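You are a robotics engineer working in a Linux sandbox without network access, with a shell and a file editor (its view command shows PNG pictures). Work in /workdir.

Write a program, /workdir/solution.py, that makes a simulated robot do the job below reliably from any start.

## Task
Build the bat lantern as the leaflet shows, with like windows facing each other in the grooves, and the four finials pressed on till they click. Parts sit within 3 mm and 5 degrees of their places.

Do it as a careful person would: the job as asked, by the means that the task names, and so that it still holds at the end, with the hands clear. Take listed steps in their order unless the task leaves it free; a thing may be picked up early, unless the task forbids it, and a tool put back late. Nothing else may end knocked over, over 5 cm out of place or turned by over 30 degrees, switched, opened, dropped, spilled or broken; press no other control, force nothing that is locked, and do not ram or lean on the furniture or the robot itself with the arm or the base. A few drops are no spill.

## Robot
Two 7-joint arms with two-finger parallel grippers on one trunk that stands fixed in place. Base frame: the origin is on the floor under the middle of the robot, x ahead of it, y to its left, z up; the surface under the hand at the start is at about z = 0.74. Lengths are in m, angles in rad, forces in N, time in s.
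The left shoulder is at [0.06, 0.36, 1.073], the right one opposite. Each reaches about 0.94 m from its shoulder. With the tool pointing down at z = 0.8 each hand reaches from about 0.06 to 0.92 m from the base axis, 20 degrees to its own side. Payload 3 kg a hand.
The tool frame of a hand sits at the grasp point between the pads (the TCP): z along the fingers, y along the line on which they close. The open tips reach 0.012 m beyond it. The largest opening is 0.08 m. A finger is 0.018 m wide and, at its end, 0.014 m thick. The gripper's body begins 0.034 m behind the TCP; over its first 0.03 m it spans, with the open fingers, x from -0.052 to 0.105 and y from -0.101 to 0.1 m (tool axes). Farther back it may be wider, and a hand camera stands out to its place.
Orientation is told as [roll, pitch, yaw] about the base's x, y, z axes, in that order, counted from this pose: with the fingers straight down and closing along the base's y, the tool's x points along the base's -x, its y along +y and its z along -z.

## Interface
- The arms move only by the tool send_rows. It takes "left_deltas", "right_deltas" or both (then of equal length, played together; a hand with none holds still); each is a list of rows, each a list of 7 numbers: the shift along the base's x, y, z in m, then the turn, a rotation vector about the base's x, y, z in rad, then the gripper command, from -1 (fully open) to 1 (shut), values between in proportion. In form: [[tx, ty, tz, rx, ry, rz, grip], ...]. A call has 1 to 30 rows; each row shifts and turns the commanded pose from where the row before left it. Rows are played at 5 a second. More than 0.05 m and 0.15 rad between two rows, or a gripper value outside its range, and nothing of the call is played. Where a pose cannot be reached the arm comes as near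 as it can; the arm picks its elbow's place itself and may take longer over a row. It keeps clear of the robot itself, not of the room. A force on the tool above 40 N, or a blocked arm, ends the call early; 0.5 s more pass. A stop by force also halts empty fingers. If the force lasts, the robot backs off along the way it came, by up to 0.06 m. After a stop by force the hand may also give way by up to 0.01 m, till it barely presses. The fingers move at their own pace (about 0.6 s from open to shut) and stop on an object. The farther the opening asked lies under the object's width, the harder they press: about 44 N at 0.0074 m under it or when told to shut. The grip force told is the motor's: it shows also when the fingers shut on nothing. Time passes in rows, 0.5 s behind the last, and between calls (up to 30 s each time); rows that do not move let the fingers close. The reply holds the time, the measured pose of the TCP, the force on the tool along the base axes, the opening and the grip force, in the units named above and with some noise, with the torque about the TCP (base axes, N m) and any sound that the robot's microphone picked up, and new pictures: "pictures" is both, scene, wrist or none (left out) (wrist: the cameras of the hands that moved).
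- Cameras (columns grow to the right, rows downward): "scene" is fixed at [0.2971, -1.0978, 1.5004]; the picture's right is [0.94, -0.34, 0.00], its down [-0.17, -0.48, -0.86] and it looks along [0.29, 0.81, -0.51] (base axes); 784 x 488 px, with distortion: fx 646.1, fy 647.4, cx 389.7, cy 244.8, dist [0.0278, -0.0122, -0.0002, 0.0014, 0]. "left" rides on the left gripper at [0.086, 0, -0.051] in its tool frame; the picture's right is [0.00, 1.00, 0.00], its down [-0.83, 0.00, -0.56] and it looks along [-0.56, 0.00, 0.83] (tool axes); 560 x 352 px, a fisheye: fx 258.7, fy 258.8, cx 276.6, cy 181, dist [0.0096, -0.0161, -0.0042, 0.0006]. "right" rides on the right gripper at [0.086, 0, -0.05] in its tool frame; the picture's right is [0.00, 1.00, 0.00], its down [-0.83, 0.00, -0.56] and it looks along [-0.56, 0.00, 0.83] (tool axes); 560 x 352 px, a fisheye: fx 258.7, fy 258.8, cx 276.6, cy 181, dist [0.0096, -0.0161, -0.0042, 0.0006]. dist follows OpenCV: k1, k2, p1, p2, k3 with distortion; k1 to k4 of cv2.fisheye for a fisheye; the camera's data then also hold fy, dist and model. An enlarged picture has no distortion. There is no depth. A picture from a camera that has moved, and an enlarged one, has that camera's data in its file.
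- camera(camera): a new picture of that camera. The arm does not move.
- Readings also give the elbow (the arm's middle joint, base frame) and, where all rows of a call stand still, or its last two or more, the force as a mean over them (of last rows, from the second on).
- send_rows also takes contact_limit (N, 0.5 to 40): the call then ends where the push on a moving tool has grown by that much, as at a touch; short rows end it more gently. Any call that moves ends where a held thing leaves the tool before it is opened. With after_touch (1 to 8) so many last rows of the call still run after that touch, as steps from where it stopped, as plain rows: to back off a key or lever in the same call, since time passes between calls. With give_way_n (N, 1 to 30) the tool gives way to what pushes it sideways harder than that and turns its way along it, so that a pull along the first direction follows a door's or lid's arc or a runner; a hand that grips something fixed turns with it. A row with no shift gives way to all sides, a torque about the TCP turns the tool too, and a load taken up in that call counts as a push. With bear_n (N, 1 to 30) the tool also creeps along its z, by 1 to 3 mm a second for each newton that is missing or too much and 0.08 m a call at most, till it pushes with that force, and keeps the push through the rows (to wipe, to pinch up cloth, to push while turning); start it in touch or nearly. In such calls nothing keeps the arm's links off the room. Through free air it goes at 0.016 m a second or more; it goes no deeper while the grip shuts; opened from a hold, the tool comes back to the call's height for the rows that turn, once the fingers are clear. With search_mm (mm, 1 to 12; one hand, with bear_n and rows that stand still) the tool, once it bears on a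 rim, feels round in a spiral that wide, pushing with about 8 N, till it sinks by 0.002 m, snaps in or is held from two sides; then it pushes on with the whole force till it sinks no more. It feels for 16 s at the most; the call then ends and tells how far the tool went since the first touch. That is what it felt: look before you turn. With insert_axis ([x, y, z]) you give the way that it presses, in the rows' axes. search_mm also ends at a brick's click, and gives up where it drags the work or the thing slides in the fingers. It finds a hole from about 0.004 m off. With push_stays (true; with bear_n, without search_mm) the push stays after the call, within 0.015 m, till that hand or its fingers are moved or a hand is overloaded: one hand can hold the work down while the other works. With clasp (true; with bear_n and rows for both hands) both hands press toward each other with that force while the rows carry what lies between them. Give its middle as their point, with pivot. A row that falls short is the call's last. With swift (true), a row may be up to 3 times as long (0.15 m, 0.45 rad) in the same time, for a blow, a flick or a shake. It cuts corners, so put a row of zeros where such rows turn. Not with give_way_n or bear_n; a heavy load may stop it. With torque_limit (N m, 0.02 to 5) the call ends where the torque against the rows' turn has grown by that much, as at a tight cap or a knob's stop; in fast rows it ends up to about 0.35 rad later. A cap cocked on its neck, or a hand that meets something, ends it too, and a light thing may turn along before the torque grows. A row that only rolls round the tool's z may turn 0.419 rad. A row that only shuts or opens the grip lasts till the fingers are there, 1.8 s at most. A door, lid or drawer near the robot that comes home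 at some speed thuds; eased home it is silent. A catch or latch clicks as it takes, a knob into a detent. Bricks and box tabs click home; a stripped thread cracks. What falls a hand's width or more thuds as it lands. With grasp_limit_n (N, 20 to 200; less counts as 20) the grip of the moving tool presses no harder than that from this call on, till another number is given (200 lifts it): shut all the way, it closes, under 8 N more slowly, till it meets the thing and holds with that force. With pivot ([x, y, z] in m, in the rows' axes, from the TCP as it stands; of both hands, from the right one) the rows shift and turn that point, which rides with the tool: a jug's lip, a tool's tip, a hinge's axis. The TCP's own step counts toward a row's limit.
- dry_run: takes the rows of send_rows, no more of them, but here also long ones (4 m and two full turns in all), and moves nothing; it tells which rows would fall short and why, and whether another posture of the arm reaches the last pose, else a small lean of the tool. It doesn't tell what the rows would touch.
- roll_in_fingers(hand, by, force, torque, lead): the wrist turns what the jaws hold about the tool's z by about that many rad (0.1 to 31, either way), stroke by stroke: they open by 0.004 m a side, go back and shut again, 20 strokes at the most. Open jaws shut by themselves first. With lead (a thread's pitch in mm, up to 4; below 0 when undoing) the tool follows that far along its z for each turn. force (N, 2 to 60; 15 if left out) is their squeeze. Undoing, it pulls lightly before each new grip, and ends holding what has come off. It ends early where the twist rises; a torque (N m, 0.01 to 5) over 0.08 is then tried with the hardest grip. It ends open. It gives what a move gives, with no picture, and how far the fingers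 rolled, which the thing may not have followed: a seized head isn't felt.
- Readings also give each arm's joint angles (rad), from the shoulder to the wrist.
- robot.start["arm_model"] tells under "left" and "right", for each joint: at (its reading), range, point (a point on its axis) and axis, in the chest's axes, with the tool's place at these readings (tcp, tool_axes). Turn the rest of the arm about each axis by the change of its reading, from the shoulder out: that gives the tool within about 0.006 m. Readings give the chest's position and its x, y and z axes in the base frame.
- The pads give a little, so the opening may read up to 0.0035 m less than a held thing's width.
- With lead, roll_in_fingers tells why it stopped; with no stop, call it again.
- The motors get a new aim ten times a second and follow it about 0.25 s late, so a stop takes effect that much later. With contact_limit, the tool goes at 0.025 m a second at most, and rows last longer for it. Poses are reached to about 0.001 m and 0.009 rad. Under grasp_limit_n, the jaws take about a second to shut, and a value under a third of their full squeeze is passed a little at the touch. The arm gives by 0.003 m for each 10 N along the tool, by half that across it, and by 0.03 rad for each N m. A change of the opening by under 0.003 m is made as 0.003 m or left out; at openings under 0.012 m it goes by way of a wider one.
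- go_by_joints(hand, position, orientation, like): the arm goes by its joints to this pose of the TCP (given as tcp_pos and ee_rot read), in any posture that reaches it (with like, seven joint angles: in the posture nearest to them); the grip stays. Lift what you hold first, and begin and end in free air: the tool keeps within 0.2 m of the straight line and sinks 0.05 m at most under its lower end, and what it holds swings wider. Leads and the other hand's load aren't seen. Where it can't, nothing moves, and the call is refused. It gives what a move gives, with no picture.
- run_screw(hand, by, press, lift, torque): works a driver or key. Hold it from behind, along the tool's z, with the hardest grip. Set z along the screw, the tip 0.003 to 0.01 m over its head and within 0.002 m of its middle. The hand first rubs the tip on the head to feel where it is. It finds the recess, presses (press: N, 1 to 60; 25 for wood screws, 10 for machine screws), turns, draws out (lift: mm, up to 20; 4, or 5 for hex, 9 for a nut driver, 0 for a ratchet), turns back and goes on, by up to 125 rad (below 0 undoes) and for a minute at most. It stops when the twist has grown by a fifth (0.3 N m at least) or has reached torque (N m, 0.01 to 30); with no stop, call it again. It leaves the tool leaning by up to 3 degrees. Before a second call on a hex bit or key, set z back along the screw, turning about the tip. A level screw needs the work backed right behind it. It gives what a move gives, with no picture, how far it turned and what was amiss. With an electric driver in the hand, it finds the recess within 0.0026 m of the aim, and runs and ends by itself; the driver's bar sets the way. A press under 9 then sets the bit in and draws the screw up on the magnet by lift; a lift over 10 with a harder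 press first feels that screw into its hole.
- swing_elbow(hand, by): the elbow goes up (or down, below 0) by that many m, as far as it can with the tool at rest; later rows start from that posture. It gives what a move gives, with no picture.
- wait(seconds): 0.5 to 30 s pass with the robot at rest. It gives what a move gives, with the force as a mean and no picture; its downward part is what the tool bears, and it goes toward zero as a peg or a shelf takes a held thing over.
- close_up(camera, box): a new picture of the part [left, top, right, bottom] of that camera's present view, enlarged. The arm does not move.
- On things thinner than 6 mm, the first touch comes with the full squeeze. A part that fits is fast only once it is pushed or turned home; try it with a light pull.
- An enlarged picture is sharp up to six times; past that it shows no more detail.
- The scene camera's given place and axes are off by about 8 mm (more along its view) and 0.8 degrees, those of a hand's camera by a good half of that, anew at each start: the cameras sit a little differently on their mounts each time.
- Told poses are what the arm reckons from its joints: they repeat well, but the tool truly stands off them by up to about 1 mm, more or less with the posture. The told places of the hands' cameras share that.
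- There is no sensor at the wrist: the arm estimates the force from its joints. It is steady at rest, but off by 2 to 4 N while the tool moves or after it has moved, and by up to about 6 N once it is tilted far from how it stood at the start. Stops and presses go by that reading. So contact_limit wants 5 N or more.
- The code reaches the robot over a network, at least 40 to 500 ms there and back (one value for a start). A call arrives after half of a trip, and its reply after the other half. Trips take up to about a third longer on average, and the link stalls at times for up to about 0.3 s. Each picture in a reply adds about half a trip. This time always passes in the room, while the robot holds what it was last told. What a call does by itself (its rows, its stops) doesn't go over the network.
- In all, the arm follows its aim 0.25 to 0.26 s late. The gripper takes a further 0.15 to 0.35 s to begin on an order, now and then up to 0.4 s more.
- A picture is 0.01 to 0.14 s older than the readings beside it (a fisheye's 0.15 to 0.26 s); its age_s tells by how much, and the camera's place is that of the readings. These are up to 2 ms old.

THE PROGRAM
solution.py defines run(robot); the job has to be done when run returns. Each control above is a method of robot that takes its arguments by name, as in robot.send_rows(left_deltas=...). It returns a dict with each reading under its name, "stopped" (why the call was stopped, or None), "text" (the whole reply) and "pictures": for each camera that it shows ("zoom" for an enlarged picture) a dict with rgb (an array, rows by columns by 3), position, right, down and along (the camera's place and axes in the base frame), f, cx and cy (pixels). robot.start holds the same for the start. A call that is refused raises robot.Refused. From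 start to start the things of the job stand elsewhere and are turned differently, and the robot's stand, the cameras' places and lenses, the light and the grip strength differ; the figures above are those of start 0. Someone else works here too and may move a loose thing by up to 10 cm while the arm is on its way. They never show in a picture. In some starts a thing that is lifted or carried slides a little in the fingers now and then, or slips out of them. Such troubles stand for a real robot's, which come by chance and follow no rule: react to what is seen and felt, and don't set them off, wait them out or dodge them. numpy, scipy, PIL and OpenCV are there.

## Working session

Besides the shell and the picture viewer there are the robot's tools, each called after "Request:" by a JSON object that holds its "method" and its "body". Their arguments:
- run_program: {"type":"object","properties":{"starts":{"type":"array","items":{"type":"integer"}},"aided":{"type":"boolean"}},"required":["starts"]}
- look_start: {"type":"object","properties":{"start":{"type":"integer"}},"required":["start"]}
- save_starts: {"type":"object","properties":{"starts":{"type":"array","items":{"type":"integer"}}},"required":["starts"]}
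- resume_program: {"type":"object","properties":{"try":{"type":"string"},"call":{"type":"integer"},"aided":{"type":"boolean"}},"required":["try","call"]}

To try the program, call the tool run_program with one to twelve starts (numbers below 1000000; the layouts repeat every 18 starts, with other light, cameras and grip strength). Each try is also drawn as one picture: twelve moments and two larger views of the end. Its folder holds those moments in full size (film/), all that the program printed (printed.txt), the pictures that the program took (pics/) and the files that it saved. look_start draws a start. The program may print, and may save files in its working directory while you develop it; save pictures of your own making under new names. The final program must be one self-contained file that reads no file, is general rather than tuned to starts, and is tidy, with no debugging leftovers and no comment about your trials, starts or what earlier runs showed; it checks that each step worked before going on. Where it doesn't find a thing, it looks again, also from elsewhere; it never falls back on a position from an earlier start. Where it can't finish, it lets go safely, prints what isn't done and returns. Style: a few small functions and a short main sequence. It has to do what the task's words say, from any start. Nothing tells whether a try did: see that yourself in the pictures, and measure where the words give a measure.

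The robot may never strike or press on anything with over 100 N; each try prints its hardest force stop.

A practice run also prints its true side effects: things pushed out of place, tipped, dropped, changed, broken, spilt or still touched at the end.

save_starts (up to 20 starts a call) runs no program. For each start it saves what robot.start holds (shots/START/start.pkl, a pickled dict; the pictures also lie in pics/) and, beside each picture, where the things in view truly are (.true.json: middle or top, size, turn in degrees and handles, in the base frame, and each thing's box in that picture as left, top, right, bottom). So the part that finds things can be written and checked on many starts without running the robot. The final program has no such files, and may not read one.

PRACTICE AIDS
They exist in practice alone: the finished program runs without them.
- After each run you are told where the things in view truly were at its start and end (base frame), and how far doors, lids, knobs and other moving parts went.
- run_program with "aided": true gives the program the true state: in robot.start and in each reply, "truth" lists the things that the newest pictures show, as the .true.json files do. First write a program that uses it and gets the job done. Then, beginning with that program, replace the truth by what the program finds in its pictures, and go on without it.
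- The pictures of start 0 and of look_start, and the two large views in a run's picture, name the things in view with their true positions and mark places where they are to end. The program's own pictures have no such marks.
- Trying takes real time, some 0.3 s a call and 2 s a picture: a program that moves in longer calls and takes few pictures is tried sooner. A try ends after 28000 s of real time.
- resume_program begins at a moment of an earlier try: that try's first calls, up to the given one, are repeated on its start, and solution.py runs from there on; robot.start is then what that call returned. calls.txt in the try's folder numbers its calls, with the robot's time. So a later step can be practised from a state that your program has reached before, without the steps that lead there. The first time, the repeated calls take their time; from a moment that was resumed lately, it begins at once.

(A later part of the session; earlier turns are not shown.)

View /tmp/m.jpg

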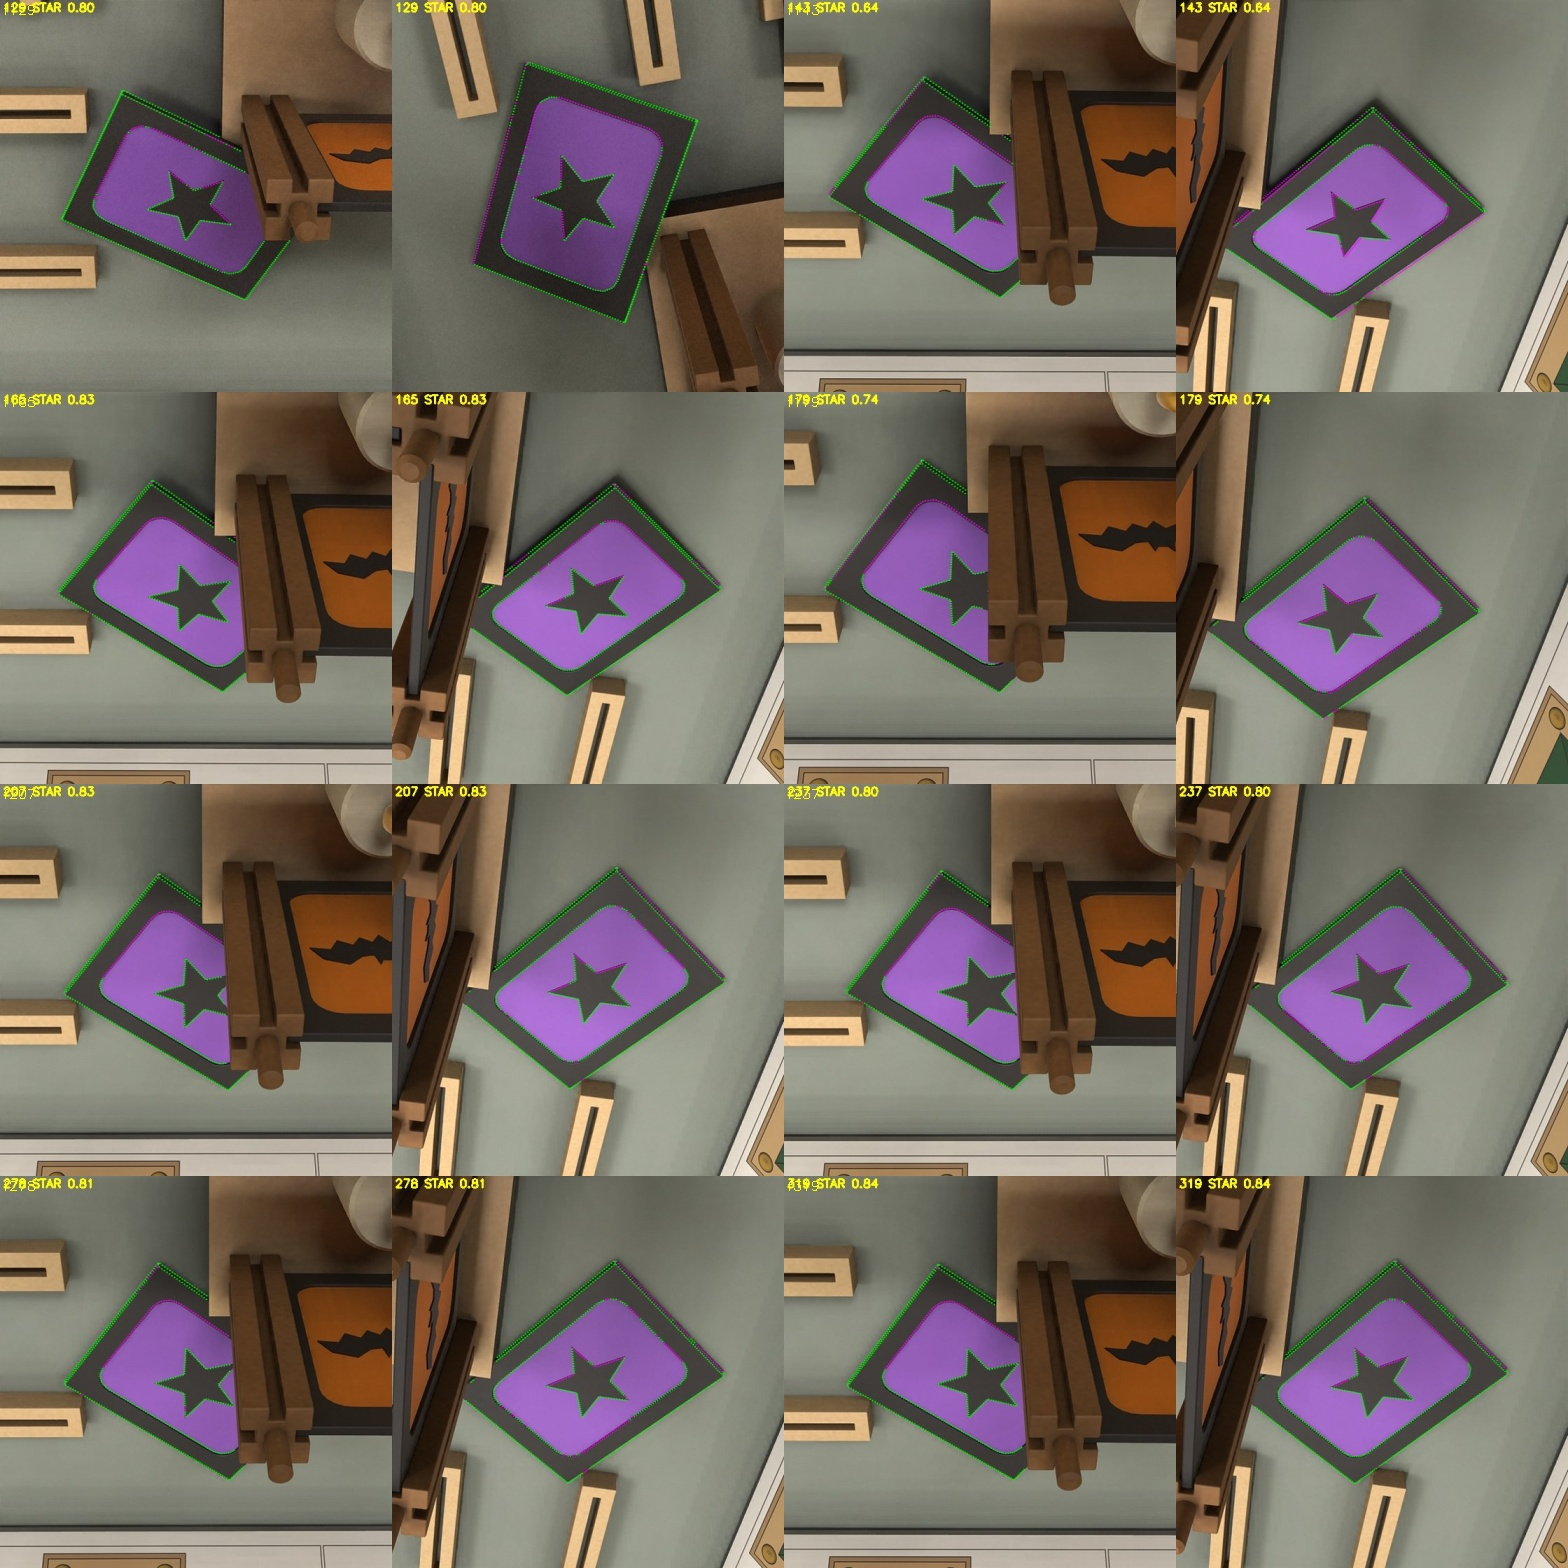

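```bash
cd /workdir; sed -n 74,92p runs/021_start78/log.txt | cut -c1-220; echo; grep -n "roof #15 try 1 " -A200 runs/021_start75/log.txt | grep -v LANTERN | cut -c1-190 | sed 's/^[0-9]*-//; s/moved \[0.0, 0.0, 0.0\] \[0.0, 0.0, 0.0\] //' | head -120
```

```text
 173.4    nof#60 FINIAL sh 0.58 (0.59/250) moved [-0.05, -0.99, 0.43] [0.24, -1.1, -1.96] at [420.0, -25.4, 747.4] rpy[-13.5, -88.9, -168.5] 
 173.4 advance =========== finial #12 try 1 call 101
 173.4   -> plan_for finial w15 right 48/15>0/14 aside cost 22.5 goal [416.0, -104.0, 747.0]
 178.9    nof#61 FINIAL sh 0.67 (0.67/252) moved [1.42, -1.51, 0.29] [-0.31, -0.29, 0.34] at [504.2, 31.5, 753.3] rpy[93.5, 89.3, 142.5] 
 185.9       play r {'contact_limit': 7} err [0.74, -0.12, -0.34] [0.06, 0.09, -0.36] z 760.6 F [0.4, 0.8, 1.5] w 0.0245 
 189.6   -> pick w 0.0136
 192.4    nof#62 LANTERN sh 0.99 (0.99/846) moved [1.47, -0.03, 1.01] [-0.0, -0.0, -0.01] at [625.4, 48.1, 746.8] rpy[-0.0, -0.0, -2.6] 
 192.4    nof#63 FINIAL sh 0.67 (0.61/192 0.79/108) moved [1.85, 0.08, 0.82] [-0.07, -0.51, -0.23] at [417.9, -104.6, 778.0] rpy[10.5, 89.2, 10.5] 
 196.5       play r {'contact_limit': 7} err [0.29, 0.39, 5.69] [-0.07, 0.08, -0.23] z 754.4 F [0.6, 2.5, 0.4] w 0.0136 stopped in row 6 passed its limit at 40 N (the readings are 
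 200.3    nof#64 FINIAL sh 0.64 (0.64/252) moved [-1.82, 1.21, 0.41] [0.05, 0.53, -0.22] at [414.6, -103.1, 747.4] rpy[174.3, 89.5, 174.1] 
 200.3 advance =========== candle #1 try 1 call 119
 200.3   -> plan_for candle w30 left -113/0>-32/0 seat cost 2.0 goal [624.0, 48.0, 756.0]
 211.6    nof#65 CANDLE sh 0.82 (0.84/228) moved [-1.52, -0.58, 1.35] [-0.34, 0.25, -2.8] at [682.4, 338.6, 747.0] rpy[-0.1, -0.0, -5.8] 
 219.7       play l {'contact_limit': 7} err [-0.05, -0.22, 0.16] [0.25, 0.01, 0.03] z 779.2 F [0.1, 0.6, 1.2] w 0.04 
 223.3   -> pick w 0.0291
 228.8    nof#66 LANTERN sh 0.99 (0.99/603) moved [1.32, -0.62, 0.78] [-0.02, -0.01, -0.03] at [625.3, 47.5, 746.3] rpy[-0.0, -0.0, -2.6] 
 228.8    nof#67 LANTERN sh 0.98 (0.98/776) moved [-1.16, 1.62, -0.57] [0.01, 0.03, 0.01] at [624.1, 49.2, 745.7] rpy[-0.0, 0.0, -2.6] 
 228.8    nof#68 CANDLE sh 0.86 (0.83/198 0.94/68) moved [-1.23, 0.79, 1.56] [-0.13, -0.44, -0.02] at [622.9, 48.6, 788.3] rpy[0.1, -0.8, -32.9] 
 228.8   -> aim goal [625.3, 47.5, 756.3] rpy[0.0, 0.0, -32.6] hold [1.7, -0.0, 32.1] rpy[-179.9, 0.4, -180.0]

509:1099.0 advance =========== roof #15 try 1 call 619
1099.0   -> plan_for roof w13 right -36/-14>0/-15 seat cost 3.9 goal [760.0, 70.0, 854.0]
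1112.4    nof#269 ROOF sh 0.82 (0.81/472) moved [0.25, -0.78, 0.02] [-0.44, -0.29, 0.01] at [803.7, -288.8, 745.9] rpy[-0.5, -0.1, 53.9] 
1117.9       play r {'contact_limit': 7} err [-0.09, 0.44, 0.45] [0.24, -0.11, -0.39] z 796.3 F [-0.8, -0.4, 0.6] w 0.0229 
1121.6   -> pick w 0.0118
1122.9 PRINT the roof slipped out of the fingers
1125.7 advance =========== roof #15 try 2 call 631
1125.7 search ['roof']
1129.2    rest1#271 ROOF sh 0.49 (0.29/529 0.68/520) at [802.6, -315.2, 746.8] rpy[-1.9, -6.0, -33.0] 
1129.2    rest3#273 ROOF sh 0.71 (0.70/536 0.73/480) at [804.7, -317.4, 743.8] rpy[3.0, -4.6, 59.8] 
1140.6    nof#274 ROOF sh 0.65 (0.66/535 0.63/535) moved [1.36, 0.46, -2.26] [0.18, -0.29, 0.23] at [806.2, -316.9, 741.2] rpy[2.8, -4.9, 60.0] 
1140.6 advance =========== roof #15 try 3 call 646
1140.6   -> plan_for roof w13 right -31/-13>0/-14 seat cost 4.0 goal [760.0, 70.0, 854.0]
1147.0    nof#275 ROOF sh 0.21 (0.20/475) moved [-0.24, -0.31, -0.01] [0.32, -0.37, 0.41] at [805.1, -317.3, 743.5] rpy[2.7, -5.4, 60.4] 
1147.0 PRINT the roof is not where it was seen
1151.5 advance =========== roof #15 try 4 call 651
1151.5 search ['roof']
1155.0    rest1#277 ROOF sh 0.34 (0.21/535 0.49/480) at [804.8, -316.3, 741.9] rpy[4.9, -3.3, 65.6] 
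1155.0    rest3#279 ROOF sh 0.77 (0.78/539 0.76/529) at [724.9, -362.7, 740.7] rpy[0.3, -0.2, 38.5] 
1166.5    nof#280 ROOF sh 0.55 (0.54/532 0.55/533) moved [1.77, 0.17, -2.46] [-0.05, -0.13, 0.19] at [726.8, -362.7, 737.5] rpy[0.2, -0.3, 38.7] 
1166.5 PRINT what was found is not the roof
1169.3 advance =========== roof #15 try 5 call 668
1169.3 search ['roof']
1173.5    rest1#282 ROOF sh 0.30 (0.17/535 0.44/478) at [805.1, -316.5, 742.7] rpy[2.6, -3.5, 65.3] 
1173.5    rest3#284 ROOF sh 0.78 (0.80/540 0.76/529) at [725.0, -362.8, 740.5] rpy[0.3, -0.2, 38.5] 
1184.7    nof#285 ROOF sh 0.49 (0.51/532 0.47/533) moved [1.42, -0.04, -2.1] [-0.23, 0.34, 0.1] at [726.5, -362.9, 737.8] rpy[0.4, 0.2, 38.6] 
1184.7 PRINT what was found is not the roof
1187.6 advance =========== roof #15 try 6 call 685
1187.6 search ['roof']
1191.9    rest1#287 ROOF sh 0.32 (0.19/534 0.47/479) at [806.1, -314.6, 742.7] rpy[2.8, -6.2, 66.1] 
1191.9    rest3#289 ROOF sh 0.78 (0.78/540 0.77/529) at [725.2, -363.0, 740.6] rpy[0.3, -0.2, 38.5] 
1203.7    nof#290 ROOF sh 0.54 (0.52/532 0.56/533) moved [1.43, 0.12, -1.81] [-0.2, 0.2, 0.18] at [726.7, -362.9, 738.1] rpy[0.3, 0.1, 38.7] 
1203.7 PRINT what was found is not the roof
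1206.7 advance =========== roof #15 try 7 call 702
1206.7 search ['roof']
1211.1    rest1#292 ROOF sh 0.31 (0.19/534 0.45/478) at [806.6, -313.5, 742.6] rpy[3.0, -5.5, 64.9] 
1211.1    rest3#294 ROOF sh 0.77 (0.77/539 0.77/529) at [725.1, -362.8, 740.5] rpy[0.3, -0.2, 38.5] 
1222.9    nof#295 ROOF sh 0.53 (0.53/532 0.53/533) moved [1.37, -0.09, -1.8] [-0.2, 0.2, 0.17] at [726.5, -363.0, 738.1] rpy[0.3, 0.1, 38.7] 
1222.9 PRINT what was found is not the roof
1225.8 advance =========== roof #15 try 8 call 719
1225.8 search ['roof']
1230.4    rest1#297 ROOF sh 0.32 (0.20/534 0.46/478) at [808.7, -318.6, 742.9] rpy[0.5, -6.2, 61.6] 
1230.4    rest3#299 ROOF sh 0.79 (0.78/539 0.80/529) at [725.3, -362.9, 740.6] rpy[0.3, -0.2, 38.5] 
1242.1    nof#300 ROOF sh 0.54 (0.55/532 0.53/533) moved [1.03, 0.17, -1.99] [-0.12, 0.08, 0.19] at [726.4, -362.8, 737.9] rpy[0.2, -0.1, 38.7] 
1242.1 PRINT what was found is not the roof
1245.0 advance =========== roof #15 try 9 call 736
1245.0 search ['roof']
1249.3    rest1#302 ROOF sh 0.32 (0.18/534 0.47/478) at [807.6, -318.4, 742.7] rpy[1.6, -5.4, 62.2] 
1249.3    rest3#304 ROOF sh 0.77 (0.77/540 0.77/529) at [725.0, -363.0, 740.2] rpy[0.3, -0.2, 38.5] 
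1261.1    nof#305 ROOF sh 0.55 (0.56/532 0.55/533) moved [1.72, 0.51, -2.36] [-0.03, -0.1, 0.16] at [726.8, -362.5, 737.6] rpy[0.2, -0.2, 38.7] 
1261.1 PRINT what was found is not the roof
1264.0 advance =========== roof #15 try 10 call 753
1264.0 search ['roof']
1268.3    rest1#307 ROOF sh 0.34 (0.20/533 0.49/478) at [805.0, -313.8, 742.8] rpy[3.1, -4.9, 66.9] 
1268.3    rest3#309 ROOF sh 0.78 (0.77/539 0.79/529) at [725.1, -362.6, 740.6] rpy[0.3, -0.2, 38.5] 
1279.9    nof#310 ROOF sh 0.58 (0.59/532 0.57/533) moved [1.66, -0.09, -2.56] [-0.12, -0.19, 0.13] at [726.8, -362.8, 737.4] rpy[0.1, -0.3, 38.6] 
1279.9 advance =========== roof #15 try 11 call 768
1279.9   -> plan_for roof w13 right -51/-14>0/-14 seat cost 3.7 goal [760.0, 70.0, 854.0]
1287.3    nof#311 ROOF sh 0.80 (0.80/474) moved [-0.74, 0.28, -0.21] [-0.43, -0.13, -0.09] at [725.1, -362.6, 739.7] rpy[-0.3, -0.1, 38.5] 
1294.2       play r {'contact_limit': 7} err [-0.71, 0.79, -0.26] [-0.15, 0.01, 0.17] z 789.5 F [0.0, -0.4, 1.9] w 0.0229 
1297.7   -> pick w 0.0118
1299.1 PRINT the roof slipped out of the fingers
1301.9 advance =========== roof #15 try 12 call 780
1301.9 search ['roof']
1305.6    rest1#313 ROOF sh 0.76 (0.76/533 0.75/529) at [725.9, -361.6, 740.6] rpy[0.2, 0.3, -51.8] 
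1313.8    nof#314 ROOF sh 0.54 (0.56/532 0.52/533) moved [1.2, 0.01, -2.01] [-0.04, -0.03, 0.24] at [727.4, -361.6, 737.9] rpy[0.2, 0.2, -51.5] 
1313.8 PRINT what was found is not the roof
1316.8 advance =========== roof #15 try 13 call 795
1316.8 search ['roof']
1321.0    rest1#316 ROOF sh 0.74 (0.77/533 0.72/529) at [725.9, -361.9, 740.4] rpy[0.1, 0.3, -51.8] 
1329.2    nof#317 ROOF sh 0.56 (0.56/532 0.54/533) moved [1.74, 0.12, -2.66] [0.02, -0.17, 0.15] at [727.9, -361.7, 737.2] rpy[0.3, 0.2, -51.6] 
1329.2 advance =========== roof #15 try 14 call 808
1329.2   -> plan_for roof w13 right 38/-15>0/-14 seat cost 3.8 goal [760.0, 70.0, 854.0]
1334.2    nof#318 ROOF sh 0.77 (0.78/474) moved [0.66, -0.19, 0.06] [0.16, -0.28, -0.04] at [727.5, -362.0, 740.0] rpy[0.6, 0.1, -51.7] 
1339.8       play r {'contact_limit': 7} err [-0.51, 0.07, 0.1] [-0.09, -0.06, -0.04] z 790.0 F [-0.1, -1.5, 2.9] w 0.0229 
1343.2 PRINT the roof slipped out of the fingers
1348.3 advance =========== roof #15 try 15 call 818
1348.3 search ['roof']
1352.1    rest1#320 ROOF sh 0.76 (0.76/533 0.74/534) at [729.9, -361.5, 740.4] rpy[0.3, -0.1, 34.4] 
1360.2    nof#321 ROOF sh 0.52 (0.56/533 0.49/533) moved [1.23, 0.03, -2.01] [-0.08, 0.06, 0.2] at [731.4, -361.5, 737.9] rpy[0.2, -0.0, 34.6] 
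1360.2 PRINT what was found is not the roof
1363.1 advance =========== roof #15 try 16 call 833
1363.1 search ['roof']
1367.3    rest1#323 ROOF sh 0.75 (0.76/533 0.72/534) at [730.1, -361.5, 740.4] rpy[0.2, -0.1, 34.4] 
1375.4    nof#324 ROOF sh 0.57 (0.56/533 0.58/533) moved [0.96, 0.15, -1.22] [-0.03, 0.09, 0.11] at [731.3, -361.4, 738.6] rpy[0.3, 0.0, 34.6] 
1375.4 advance =========== roof #15 try 17 call 846
1375.4   -> plan_for roof w13 right 124/14>-179/14 seat cost 4.1 goal [760.0, 70.0, 854.0]
1380.4    nof#325 ROOF sh 0.68 (0.68/535) moved [1.67, -0.3, -0.0] [-0.27, -0.19, -0.23] at [732.5, -361.7, 739.8] rpy[-0.1, 0.0, 34.3] 
1387.3       play r {'contact_limit': 7} err [0.09, -0.05, 0.3] [0.11, -0.29, -0.04] z 789.9 F [-0.8, 0.0, 1.8] w 0.0229 
1390.8   -> pick w 0.0118
1395.2    nof#328 ROOF sh 0.74 (0.75/363 0.73/404) moved [-0.75, 0.19, 0.65] [-0.03, 0.45, 0.54] at [761.1, 71.9, 885.4] rpy[-0.2, -0.0, -179.6] 
1395.2    nof#329 FRAME sh 0.85 (0.81/426 0.89/594) moved [0.05, 0.17, -0.1] [0.09, -0.08, -0.06] at [763.7, 70.8, 856.5] rpy[-0.1, -0.0, 0.2] 
1395.2   -> aim goal [763.7, 70.8, 853.5] rpy[0.0, 0.0, -179.8] hold [-12.8, -0.2, 47.9] rpy[179.9, 15.5, 179.4]
1401.9       play r {'contact_limit': 10} err [-2.17, -1.67, 0.24] [-0.31, 0.27, 0.31] z 911.8 F [-0.1, 1.1, 0.6] w 0.0118 
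1407.4       play r {'contact_limit': 7} err [1.2, 0.6, 13.48] [0.0, 0.0, 0.06] z 910.1 F [-0.2, -0.6, 1.1] w 0.0118 stopped in row 7 touchan
1424.5       TEXT ['the right tool went since the first touch: [0.0019, 0.0003, -0.0001]']
1424.5       play r {'bear_n': 10, 'insert_axis': [0, 0, -1], 'search_mm': 3} err  z 909.8 F [-1.9, -0.9, 8.0] w 0.0118 
1426.4       play r {'contact_limit': 7} err [-0.2, 0.0, 13.29] [-0.39, 0.12, 0.52] z 909.9 F [-0.3, 0.0, -0.2] w 0.0118 stopped in row 6 touchan
1426.4   -> push_in False off [1.94, 1.01, 6.84] [-0.25, -0.13, 0.21]
1430.1    nof#332 ROOF sh 0.78 (0.76/363 0.80/406) moved [-0.43, 0.09, -0.19] [0.13, 0.26, 0.24] at [765.4, 71.9, 883.9] rpy[-0.2, -0.2, -179.4] 
1430.1    nof#333 FRAME sh 0.88 (0.84/417 0.91/595) moved [0.03, -0.06, -0.13] [0.09, 0.01, -0.01] at [763.5, 70.5, 856.2] rpy[0.0, -0.1, 0.2] 
1430.1   -> aim goal [763.5, 70.5, 853.2] rpy[0.0, 0.0, -179.8] hold [-13.2, -0.3, 47.9] rpy[179.7, 15.7, 179.2]
1443.6       play r {'contact_limit': 7} err [-0.5, 0.5, 7.62] [0.11, -0.0, 0.03] z 904.1 F [-0.3, -0.6, 1.5] w 0.0118 stopped in row 14 toucha
1443.6   -> push_in True off [-0.31, 0.29, 1.17] [-0.29, -0.1, 0.26]
1446.5    nof#336 ROOF sh 0.81 (0.78/535 0.85/342) moved [0.37, 0.47, 0.98] [-0.16, -0.06, 0.14] at [763.8, 70.9, 854.2] rpy[-0.2, -0.1, 0.3] 
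1446.5   -> advance SEATED
1457.5       play r {} err [-1.62, -1.06, 0.56] [0.33, -0.09, -0.29] z 1092.8 F [0.1, 0.2, 0.4] w 0.0219 
1457.5 PRINT The lantern is built.
1457.5 END real 1435 s cpu 273
```

View /workdir/runs/021_start79/film.png

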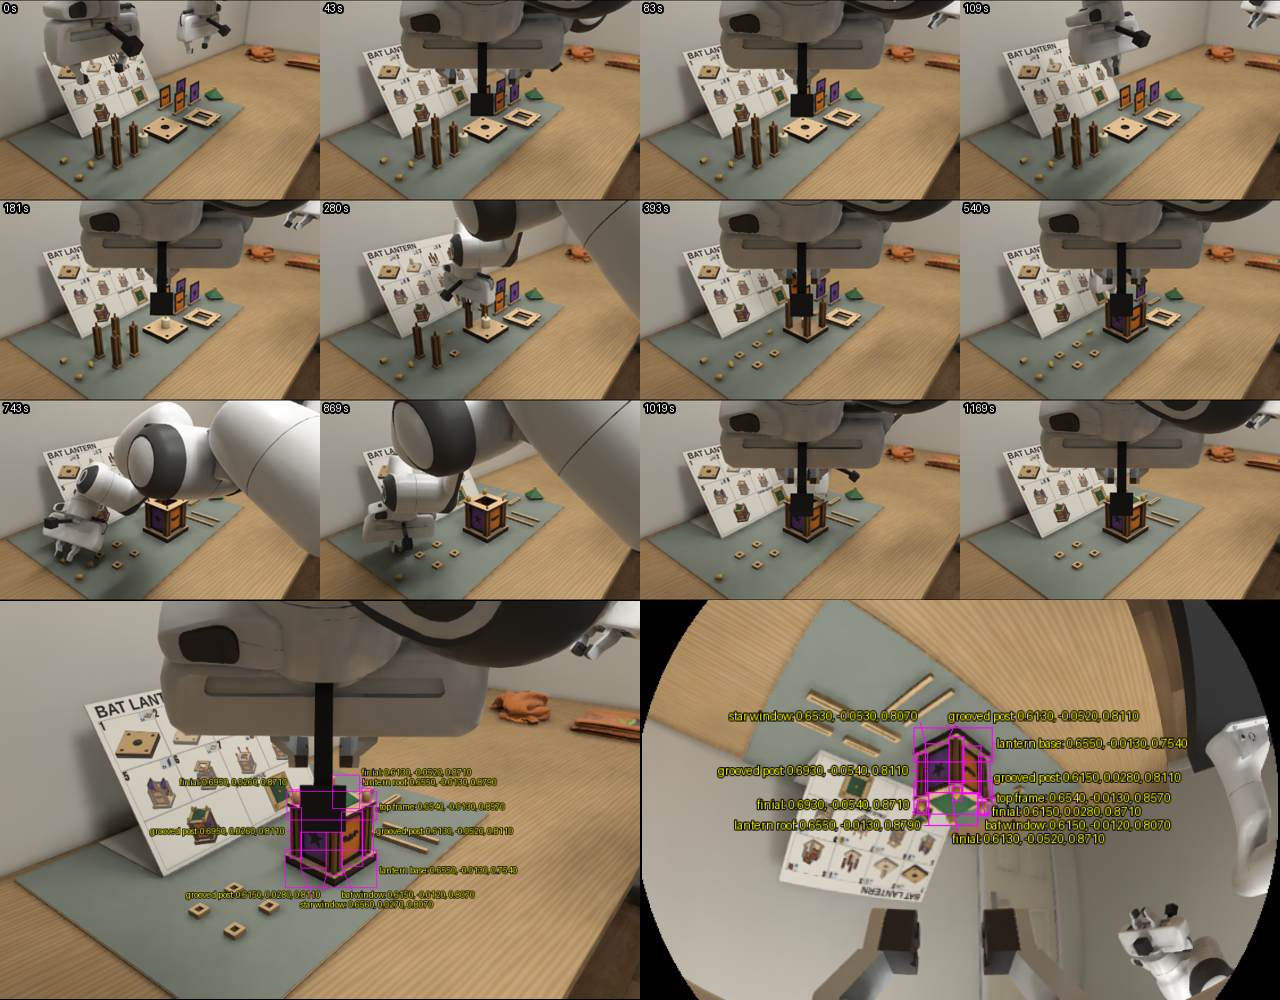

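```bash
cd /workdir; grep -n "star window #9 try 3 " -A400 runs/021_start72/log.txt | grep -E "best_sweep|play|nof#[0-9]+ STAR" | sed 's/^[0-9]*-//' | sed -E 's/moved \[[^]]*\] \[[^]]*\] //' | cut -c1-190 | head -60; grep -n "calibrate\|PRINT" runs/021_start75/log.txt | head -8 | cut -c1-200; grep -h "calibrate" runs/021_start79/log.txt | cut -c1-200
```

```text
 572.0   -> best_sweep right [669.0, -138.0, 773.6] rpy[-180.0, 30.0, -90.0] pull [31.8, 31.8, 0.0]
 598.1       play r {'contact_limit': 7} err [0.16, 0.23, 0.17] [-0.21, 0.1, 0.07] z 773.8 F [-1.6, -2.1, 0.9] w 0.0 
 601.0       play r {'contact_limit': 5.5} err [-14.36, -8.99, -0.53] [-0.09, 0.45, 0.38] z 773.1 F [-2.6, 0.3, 1.9] w 0.0 stopped in row 10 toucha
 638.1    nof#143 STAR sh 0.64 (0.78/532 0.55/695) at [726.4, -131.1, 749.2] rpy[89.9, -5.0, 142.6] 
 638.1   -> best_sweep right [725.5, -162.2, 755.7] rpy[180.0, 0.0, -60.0] pull [30.0, 52.0, 0.0]
 664.2       play r {'contact_limit': 7} err [0.22, -0.08, 2.66] [-0.09, 0.15, 0.09] z 758.4 F [-4.1, -1.3, 0.7] w 0.0 stopped in row 6 touchan
 665.7       play r {'contact_limit': 5.5} err [-29.78, -52.44, 1.0] [0.26, -0.45, 0.09] z 758.4 F [-3.4, -1.9, 2.4] w 0.0 stopped in row 3 touchan
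 668.1       play r {} err [-0.8, 1.1, -1.6] [0.0, 0.0, 0.0] z 806.8 F [-3.0, -1.1, -1.0] w 0.0 
 674.0       play r {} err [1.34, -1.42, -0.52] [0.28, 0.09, -0.17] z 1028.2 F [-1.0, -1.1, 0.2] w 0.0 
 753.4    nof#165 STAR sh 0.83 (0.85/533 0.80/684) at [725.6, -130.7, 748.9] rpy[-89.8, 5.3, -37.8] 
 753.4   -> best_sweep right [723.6, -152.5, 758.1] rpy[180.0, -30.0, 90.0] pull [30.0, 52.0, 0.0]
 780.7       play r {'contact_limit': 7} err [-0.58, -0.49, 3.17] [0.02, 0.0, 0.1] z 761.3 F [-1.4, -0.2, 0.7] w 0.0 stopped in row 7 touchan
 782.9       play r {'contact_limit': 5.5} err [-21.68, -38.85, 1.1] [0.02, -0.1, 0.05] z 761.4 F [0.2, -0.7, 3.7] w 0.0 stopped in row 7 touchan
 822.5    nof#179 STAR sh 0.74 (0.76/442 0.72/694) at [730.6, -123.3, 746.1] rpy[-89.7, -0.4, -37.5] 
 822.5   -> best_sweep right [725.4, -141.5, 758.1] rpy[180.0, -30.0, 90.0] pull [26.0, 15.0, 0.0]
 853.7       play r {'contact_limit': 7} err [-0.36, -0.15, 3.07] [-0.09, -0.25, 0.07] z 761.2 F [-2.5, -3.1, 5.9] w 0.0 
 855.0       play r {'contact_limit': 5.5} err [-26.24, -14.95, 1.1] [-0.03, 0.1, 0.05] z 761.3 F [-2.7, -2.0, 0.1] w 0.0 stopped in row 2 touchan
 896.8    nof#193 STAR sh 0.86 (0.88/462 0.84/691) at [730.7, -123.0, 746.0] rpy[-89.8, -0.0, -37.8] 
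 896.8   -> best_sweep right [705.3, -129.0, 757.4] rpy[-180.0, 15.0, -90.0] pull [29.0, 7.8, 0.0]
 925.5       play r {'contact_limit': 7} err [0.27, 0.48, 3.1] [-0.1, 0.22, 0.07] z 760.5 F [-2.2, -1.1, 1.2] w 0.0 stopped in row 7 touchan
 927.0       play r {'contact_limit': 5.5} err [-27.7, -7.38, 1.0] [-0.1, 0.11, 0.16] z 760.5 F [-2.0, -0.8, 2.0] w 0.0 stopped in row 3 touchan
 968.7    nof#207 STAR sh 0.83 (0.85/466 0.82/691) at [730.9, -123.2, 745.8] rpy[-89.9, -0.3, -37.7] 
 968.7   -> best_sweep right [801.7, -44.2, 757.4] rpy[180.0, -15.0, -30.0] pull [-15.0, -26.0, 0.0]
 998.0       play r {'contact_limit': 7} err [0.3, 0.6, 2.8] [0.03, -0.16, 0.03] z 760.2 F [0.0, -3.7, 3.9] w 0.0 
 999.5       play r {'contact_limit': 5.5} err [14.5, 25.58, 1.1] [0.02, -0.29, 0.05] z 760.3 F [-1.8, -5.6, 3.7] w 0.0 stopped in row 3 touchan
1049.1    nof#223 STAR sh 0.85 (0.85/475 0.85/688) at [729.9, -124.4, 745.6] rpy[89.9, 0.4, 142.2] 
1049.1   -> best_sweep right [749.8, -90.5, 759.8] rpy[180.0, 15.0, -30.0] pull [-15.0, -26.0, 0.0]
1077.8       play r {'contact_limit': 7} err [-0.03, -0.5, 3.24] [0.03, 0.06, 0.29] z 763.0 F [-4.0, 0.0, 4.7] w 0.0 
1079.4       play r {'contact_limit': 5.5} err [13.47, 23.68, 1.3] [0.2, -0.1, 0.34] z 763.3 F [-3.0, -1.7, 2.0] w 0.0 stopped in row 4 touchan
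1122.5    nof#237 STAR sh 0.80 (0.84/485 0.76/687) at [729.5, -125.3, 745.9] rpy[89.8, 0.4, 142.4] 
1158.0    nof#246 STAR sh 0.83 (0.85/484 0.82/688) at [729.5, -125.1, 745.9] rpy[89.8, 0.1, 142.3] 
1193.1    nof#255 STAR sh 0.85 (0.85/491 0.85/687) at [729.5, -125.4, 745.6] rpy[89.9, 0.5, 142.3] 
1229.5    nof#264 STAR sh 0.65 (0.66/489 0.65/688) at [729.7, -125.5, 745.6] rpy[89.7, 1.5, 142.5] 
1229.5   -> best_sweep right [772.3, -24.0, 755.7] rpy[180.0, 0.0, -0.0] pull [-0.0, -30.0, 0.0]
1248.3       play l {} err [0.16, -1.98, 0.86] [0.24, -0.24, -0.27] z 1093.9 F [0.9, 2.5, -1.0] w 0.0 
1261.6       play r {'contact_limit': 7} err [-0.68, -0.65, 2.66] [0.29, -0.4, 0.02] z 758.4 F [-3.6, -0.8, 2.4] w 0.0 stopped in row 7 touchan
1262.9       play r {'contact_limit': 5.5} err [0.52, 29.75, 0.8] [0.11, -0.17, -0.03] z 758.2 F [-5.2, 0.3, 2.8] w 0.0 stopped in row 2 touchan
1307.1    nof#278 STAR sh 0.81 (0.84/492 0.78/687) at [729.4, -125.7, 745.7] rpy[89.9, 0.4, 142.5] 
1344.4    nof#287 STAR sh 0.85 (0.85/490 0.85/687) at [729.2, -125.5, 746.1] rpy[89.9, 0.1, 142.3] 
1380.0    nof#296 STAR sh 0.84 (0.85/494 0.82/687) at [729.4, -125.5, 746.1] rpy[89.8, 0.1, 142.4] 
1415.7    nof#305 STAR sh 0.66 (0.76/492 0.60/687) at [729.7, -125.9, 745.8] rpy[89.9, 0.9, 142.7] 
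1415.7   -> best_sweep right [735.8, -104.8, 760.0] rpy[-180.0, 15.0, -90.0] pull [-7.8, -29.0, 0.0]
1447.0       play r {'contact_limit': 7} err [-0.11, 0.14, 3.55] [0.13, 0.11, -0.19] z 763.5 F [-3.3, -1.8, 1.7] w 0.0 stopped in row 7 touchan
1449.3       play r {'contact_limit': 5.5} err [3.26, 11.62, 0.9] [0.13, 0.11, -0.25] z 763.4 F [-2.7, -1.0, 1.8] w 0.0 stopped in row 7 touchan
1491.7    nof#319 STAR sh 0.84 (0.86/507 0.84/678) at [727.8, -128.0, 746.0] rpy[89.8, 0.1, 143.7] 
1528.8    nof#328 STAR sh 0.77 (0.78/509 0.75/678) at [728.3, -128.4, 745.6] rpy[89.9, 0.5, 143.9] 
19:  25.2   -> calibrate mount [1.3, 0.6, -0.8] rpy[-0.0, -0.2, 0.0] base [760.5, 70.6, 746.7] rpy[0.0, 0.0, 0.1]
35:  43.8   -> calibrate mount [-5.6, -2.3, -3.7] rpy[-0.3, 0.0, -0.1] base [760.9, 69.8, 745.5] rpy[0.0, 0.0, -0.0]
212: 401.8 PRINT the right arm did not arrive: it fell short
359: 697.3 PRINT the fingers met something beside the finial
369: 729.4 PRINT the finial is not between the fingers
514:1122.9 PRINT the roof slipped out of the fingers
525:1147.0 PRINT the roof is not where it was seen
533:1166.5 PRINT what was found is not the roof
  29.7   -> calibrate mount [2.0, -2.1, 10.1] rpy[-0.0, -0.2, -0.6] base [653.9, -9.6, 746.1] rpy[0.0, 0.0, 2.7]
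  54.3   -> calibrate mount [1.8, -4.5, 5.5] rpy[-0.1, -0.1, 0.4] base [654.3, -9.6, 746.0] rpy[0.0, 0.0, 2.8]
```

```bash
cd /workdir; for f in runs/0*/log.txt; do awk -v f=$f '/-> pick/{t=$1} /advance ====/{a=$1; t=""} /slipped/{print f, $4,$5, (t==""? "in pick": $1-t)}' $f; done | cut -c6-; grep -n "did not arrive" -B8 runs/021_start75/log.txt | cut -c1-220;  grep -n "met something" -B8 -A22 runs/021_start75/log.txt | grep -v LANTERN | cut -c1-220
```

```text
012_start5/log.txt post slipped 2.1
013_start7/log.txt post slipped 1.6
014_start2/log.txt star window 3.7
014_start5/log.txt roof slipped in pick
014_start7/log.txt finial slipped 1.4
016_start31/log.txt post slipped 1.3
016_start31/log.txt post slipped 1.3
016_start32/log.txt post slipped 4.2
016_start32/log.txt finial slipped 5.9
018_start41/log.txt post slipped 1.6
018_start41/log.txt post slipped 1.5
018_start44/log.txt post slipped 2.6
019_start38/log.txt post slipped 1.6
019_start41/log.txt bat window 1.8
020_start58/log.txt post slipped 3.2
020_start58/log.txt roof slipped 1.5
020_start61/log.txt finial slipped 4.4
021_start72/log.txt star window 3.6
021_start75/log.txt roof slipped 1.3
021_start75/log.txt roof slipped 1.4
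021_start75/log.txt roof slipped in pick
021_start76/log.txt finial slipped 3.4
021_start79/log.txt finial slipped 2.5
204- 391.1       play r {'contact_limit': 10} err [-3.23, -1.02, 10.74] [0.38, -1.02, -0.09] z 950.4 F [0.3, 0.8, 1.1] w 0.0025 
205- 392.1       play r {'contact_limit': 10} err [-3.13, -1.92, 7.64] [-0.06, -0.85, 0.21] z 947.3 F [-0.8, 0.0, 0.5] w 0.0025 
206- 393.6       play r {'contact_limit': 10} err [-4.03, -1.92, 1.14] [0.05, -0.33, 0.24] z 940.8 F [-0.2, -0.7, 0.4] w 0.0025 
207- 394.3       play r {'contact_limit': 10} err [-3.93, -1.92, 1.14] [0.05, -0.33, 0.24] z 940.8 F [0.0, -0.5, 0.4] w 0.0025 
208- 398.9       play r {'contact_limit': 7} err [2.53, -3.13, 10.67] [0.78, 3.84, 0.02] z 934.0 F [0.2, 1.3, 0.3] w 0.0025 stopped in row 18 toucha
209- 398.9   -> slide_in False off [-3.0, -1.51, 89.73] [0.78, 3.84, 0.02]
210- 401.1       play r {} err [-1.6, -1.3, 0.13] [-0.0, -0.06, -0.11] z 960.4 F [0.4, 0.8, 0.4] w 0.0025 
211- 401.8       play r {} err [0.93, -3.93, -0.03] [0.67, 3.78, -0.12] z 960.3 F [0.2, 0.8, 0.3] w 0.0025 
212: 401.8 PRINT the right arm did not arrive: it fell short
353- 683.0    nof#202 FRAME sh 0.95 (0.96/678 0.95/775) moved [-0.32, 0.4, 0.99] [-0.05, -0.22, -0.03] at [760.2, 72.7, 857.4] rpy[-0.0, -0.2, 0.3] 
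354- 683.0   -> advance SEATED
355- 683.0 advance =========== finial #11 try 1 call 383
356- 683.0   -> plan_for finial w15 left -74/45>-90/-30 aside cost 14.2 goal [571.0, 152.0, 742.0]
357- 689.6    nof#203 FINIAL sh 0.75 (0.76/188) moved [0.01, 1.01, 1.23] [-3.88, -0.09, 0.57] at [608.1, 289.4, 748.4] rpy[38.8, 85.1, -38.5] 
358- 696.2       play l {'contact_limit': 7} err [-0.28, -0.19, 3.16] [-0.25, -0.33, -0.09] z 760.3 F [-1.8, -1.4, 2.8] w 0.0249 stopped in row 6 touchan
359: 697.3 PRINT the fingers met something beside the finial
360- 703.1 advance =========== finial #11 try 2 call 392
361- 703.1 search ['finial']
363- 708.5    rest1#205 FINIAL sh 0.78 (0.83/190 0.72/168) moved [0.0, 0.0, 0.0] [0.0, 0.0, 0.0] at [608.2, 288.2, 747.5] rpy[61.9, 84.8, -17.0] 
364- 716.4    nof#206 FINIAL sh 0.62 (0.46/193 0.76/248) moved [-0.3, 0.73, -1.32] [-1.28, -8.14, 2.51] at [608.2, 288.9, 745.8] rpy[76.2, 77.4, -0.1] 
365- 716.4 advance =========== finial #11 try 3 call 405
366- 716.4   -> plan_for finial w23 left -13/20>59/29 aside cost 29.0 goal [560.0, 149.0, 747.0]
367- 722.0    nof#207 FINIAL sh 0.69 (0.69/193) moved [-1.07, 0.02, 1.75] [-2.67, 0.75, -1.57] at [606.8, 288.9, 748.9] rpy[77.3, 78.8, -0.7] 
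368- 727.4       play l {'contact_limit': 7} err [-0.19, -0.49, 1.09] [0.04, -0.19, 0.11] z 759.2 F [2.0, 0.6, 2.0] w 0.0331 
369- 729.4 PRINT the finial is not between the fingers
370- 735.9       play l {} err [-0.5, -1.7, -2.4] [0.0, 0.0, 0.0] z 957.6 F [-0.5, -1.3, 0.5] w 0.01 
371- 735.9 advance =========== finial #11 try 4 call 414
372- 735.9 search ['finial']
374- 738.6    rest1#209 FINIAL sh 0.42 (0.29/192 0.56/185) moved [0.0, 0.0, 0.0] [0.0, 0.0, 0.0] at [608.3, 285.5, 749.2] rpy[102.8, 81.2, 27.2] 
376- 738.6    rest13#211 FINIAL sh 0.71 (0.73/246 0.67/162) moved [0.0, 0.0, 0.0] [0.0, 0.0, 0.0] at [588.0, 297.0, 747.6] rpy[-53.1, 87.8, -87.4] 
377- 749.4    nof#212 FINIAL sh 0.59 (0.43/247 0.81/246) moved [0.45, 0.13, -2.38] [-2.06, -3.11, 1.07] at [588.7, 297.1, 744.8] rpy[-25.4, 85.9, -58.6] 
378- 749.4 advance =========== finial #11 try 5 call 429
379- 749.4   -> plan_for finial w15 left -34/45>-90/-30 aside cost 13.7 goal [571.0, 152.0, 742.0]
380- 753.9    nof#213 FINIAL sh 0.80 (0.78/190) moved [-0.23, 0.74, 2.23] [-0.9, -0.76, -0.74] at [587.8, 297.9, 749.4] rpy[-61.6, 87.6, -95.5] 
381- 757.5       play l {'contact_limit': 10} err [1.86, -0.68, -0.6] [0.17, -0.1, 0.51] z 764.1 F [0.1, -0.8, 2.3] w 0.025 
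```

```bash
cd /workdir; grep -h PRINT runs/016*/log.txt runs/02[01]*/log.txt runs/019*/log.txt | sed -E 's/^ *[0-9.]+ PRINT //' | sort | uniq -c | sort -rn; for f in runs/0{16,19,20,21}*/log.txt; do awk -v f=$f '/advance ====/{a=$0} /nof#[0-9]+ FINIAL/{p=$0} /PRINT the (fingers met something beside the finial|finial is not between)/{sub(/.* at /,"",p); print f, p}' $f; done | cut -c6-150; grep -h "find_board" runs/021*/log.txt | cut -c1-80 | head -3
```

```text
     55 the left arm did not arrive: None
     32 The lantern is built.
     28 not found: bat window
     24 the finial has not clicked
     17 there is no way to get at the bat window
     14 the finial is not where it was seen
     12 the fingers met something beside the bat window
     11 the fingers met something beside the finial
     11 the bat window was let fall
      9 the finial did not stay where it was put
      8 what was found is not the roof
      8 the star window was let fall
      8 the right arm did not arrive: stopped in row 6 (right hand): the force on the tool passed its limit at 40 N (the readings are from after the stop); the commanded pose is now the measured one
      8 Not done: top frame, finial, finial, finial, finial, roof
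      7 there is no way to get at the star window
      7 the top frame was let fall
      7 the roof was let fall
      6 the right arm did not arrive: stopped in row 7 (right hand): the force on the tool passed its limit at 40 N (the readings are from after the stop); the commanded pose is now the measured one
      6 the finial is not between the fingers
      6 the finial has moved
      5 the post slipped out of the fingers
      5 the finial was let fall
      4 the roof slipped out of the fingers
      4 the post does not go in
      4 the finial slipped out of the fingers
      3 the post was let fall
      3 the candle was let fall
      3 Not done: bat window, star window, star window, top frame, finial, finial, finial, finial, roof
      2 the right arm did not arrive: None
      2 the bat window has moved
      1 the star window slipped out of the fingers
      1 the star window has moved
      1 the roof is not where it was seen
      1 the right arm did not arrive: stopped in row 7 (right hand): the force on the tool passed its limit at 42 N (the readings are from after the stop); the commanded pose is now the measured one
      1 the right arm did not arrive: stopped in row 19 (right hand): the force on the tool passed its limit at 55 N (the readings are from after the stop); the commanded pose is now the measured one
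      1 the right arm did not arrive: it fell short
      1 the right arm cannot reach that far
      1 the post has moved
      1 the fingers met something beside the top frame
      1 the candle is not where it was seen
      1 the bat window slipped out of the fingers
      1 the bat window is not where it was seen
      1 Not done: star window, top frame, finial, finial, finial, finial, roof
      1 Not done: roof
      1 Not done: post, bat window, bat window, star window, star window, top frame, finial, finial, finial, finial, roof
      1 Not done: bat window, bat window, star window, star window, top frame, finial, finial, finial, finial, roof
016_start21/log.txt [607.3, 288.2, 748.8] rpy[-4.6, 87.1, -82.2] TRUTH d[-0.4, -0.5, 2.4] yaw 103.0 tilt 90
016_start24/log.txt [539.9, 46.9, 753.7] rpy[-93.5, 87.4, -138.9] TRUTH d[0.6, 1.0, 0.6] yaw 48.0 tilt 90
016_start26/log.txt [778.2, 286.5, 753.2] rpy[66.9, 85.3, -53.5] TRUTH d[-0.4, 0.0, 0.6] yaw -31.0 tilt 90
016_start27/log.txt [506.5, -13.6, 754.0] rpy[-93.3, 87.0, -70.3] TRUTH d[-0.3, 0.7, 1.0] yaw -67.0 tilt 90
016_start31/log.txt [803.9, 22.7, 753.6] rpy[94.2, 85.9, 31.2] TRUTH d[-0.1, -0.1, 0.6] yaw 29.0 tilt 90
020_start56/log.txt [762.3, -160.4, 752.6] rpy[90.6, 82.0, -132.9] TRUTH d[-0.7, 1.2, -0.4] yaw 46.0 tilt 90
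020_start56/log.txt [762.4, -160.5, 753.0] rpy[88.3, 84.9, -135.2] TRUTH d[-0.5, 1.1, 0.0] yaw 46.0 tilt 90
020_start56/log.txt [760.2, -162.3, 753.2] rpy[93.7, 86.8, -126.5] TRUTH d[-0.2, 1.8, 0.2] yaw -130.0 tilt 90
020_start56/log.txt [760.3, -162.7, 753.3] rpy[91.1, 85.1, -129.1] TRUTH d[-0.1, 1.4, 0.2] yaw -130.0 tilt 90
020_start56/log.txt [754.2, -156.6, 753.2] rpy[89.9, -6.7, -131.6] TRUTH d[-0.0, 1.7, 0.2] yaw -132.0 tilt 90
020_start56/log.txt [753.5, -156.9, 753.0] rpy[90.5, -7.9, -131.5] TRUTH d[-0.7, 1.4, -0.1] yaw -132.0 tilt 90
020_start56/log.txt [753.8, -156.3, 752.9] rpy[90.1, 8.6, -131.6] TRUTH d[-0.4, 2.0, -0.1] yaw -132.0 tilt 90
020_start61/log.txt [475.4, 169.2, 747.8] rpy[83.8, 0.9, 135.0] TRUTH d[1.1, -0.1, 2.0] yaw -45.0 tilt 90
020_start63/log.txt [760.1, 87.0, 754.3] rpy[-16.7, 89.0, 54.0] TRUTH d[-0.3, 0.4, 1.5] yaw -20.0 tilt 90
020_start64/log.txt [511.3, 188.9, 748.7] rpy[-135.9, 88.3, 85.6] TRUTH d[-0.9, 0.7, 1.5] yaw 126.0 tilt 93
021_start75/log.txt [608.1, 289.4, 748.4] rpy[38.8, 85.1, -38.5] 
021_start75/log.txt [606.8, 288.9, 748.9] rpy[77.3, 78.8, -0.7] 
  64.8   -> find_board [643.5, -8.2, 745.4] rpy[-0.0, 0.0, -0.2] moved [-0.33, -
  56.3   -> find_board [711.2, -14.3, 745.4] rpy[-0.0, 0.0, 0.7] moved [-0.94, -
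  56.4   -> find_board [658.4, -129.6, 746.3] rpy[0.0, 0.0, 0.1] moved [-1.1, -1
```

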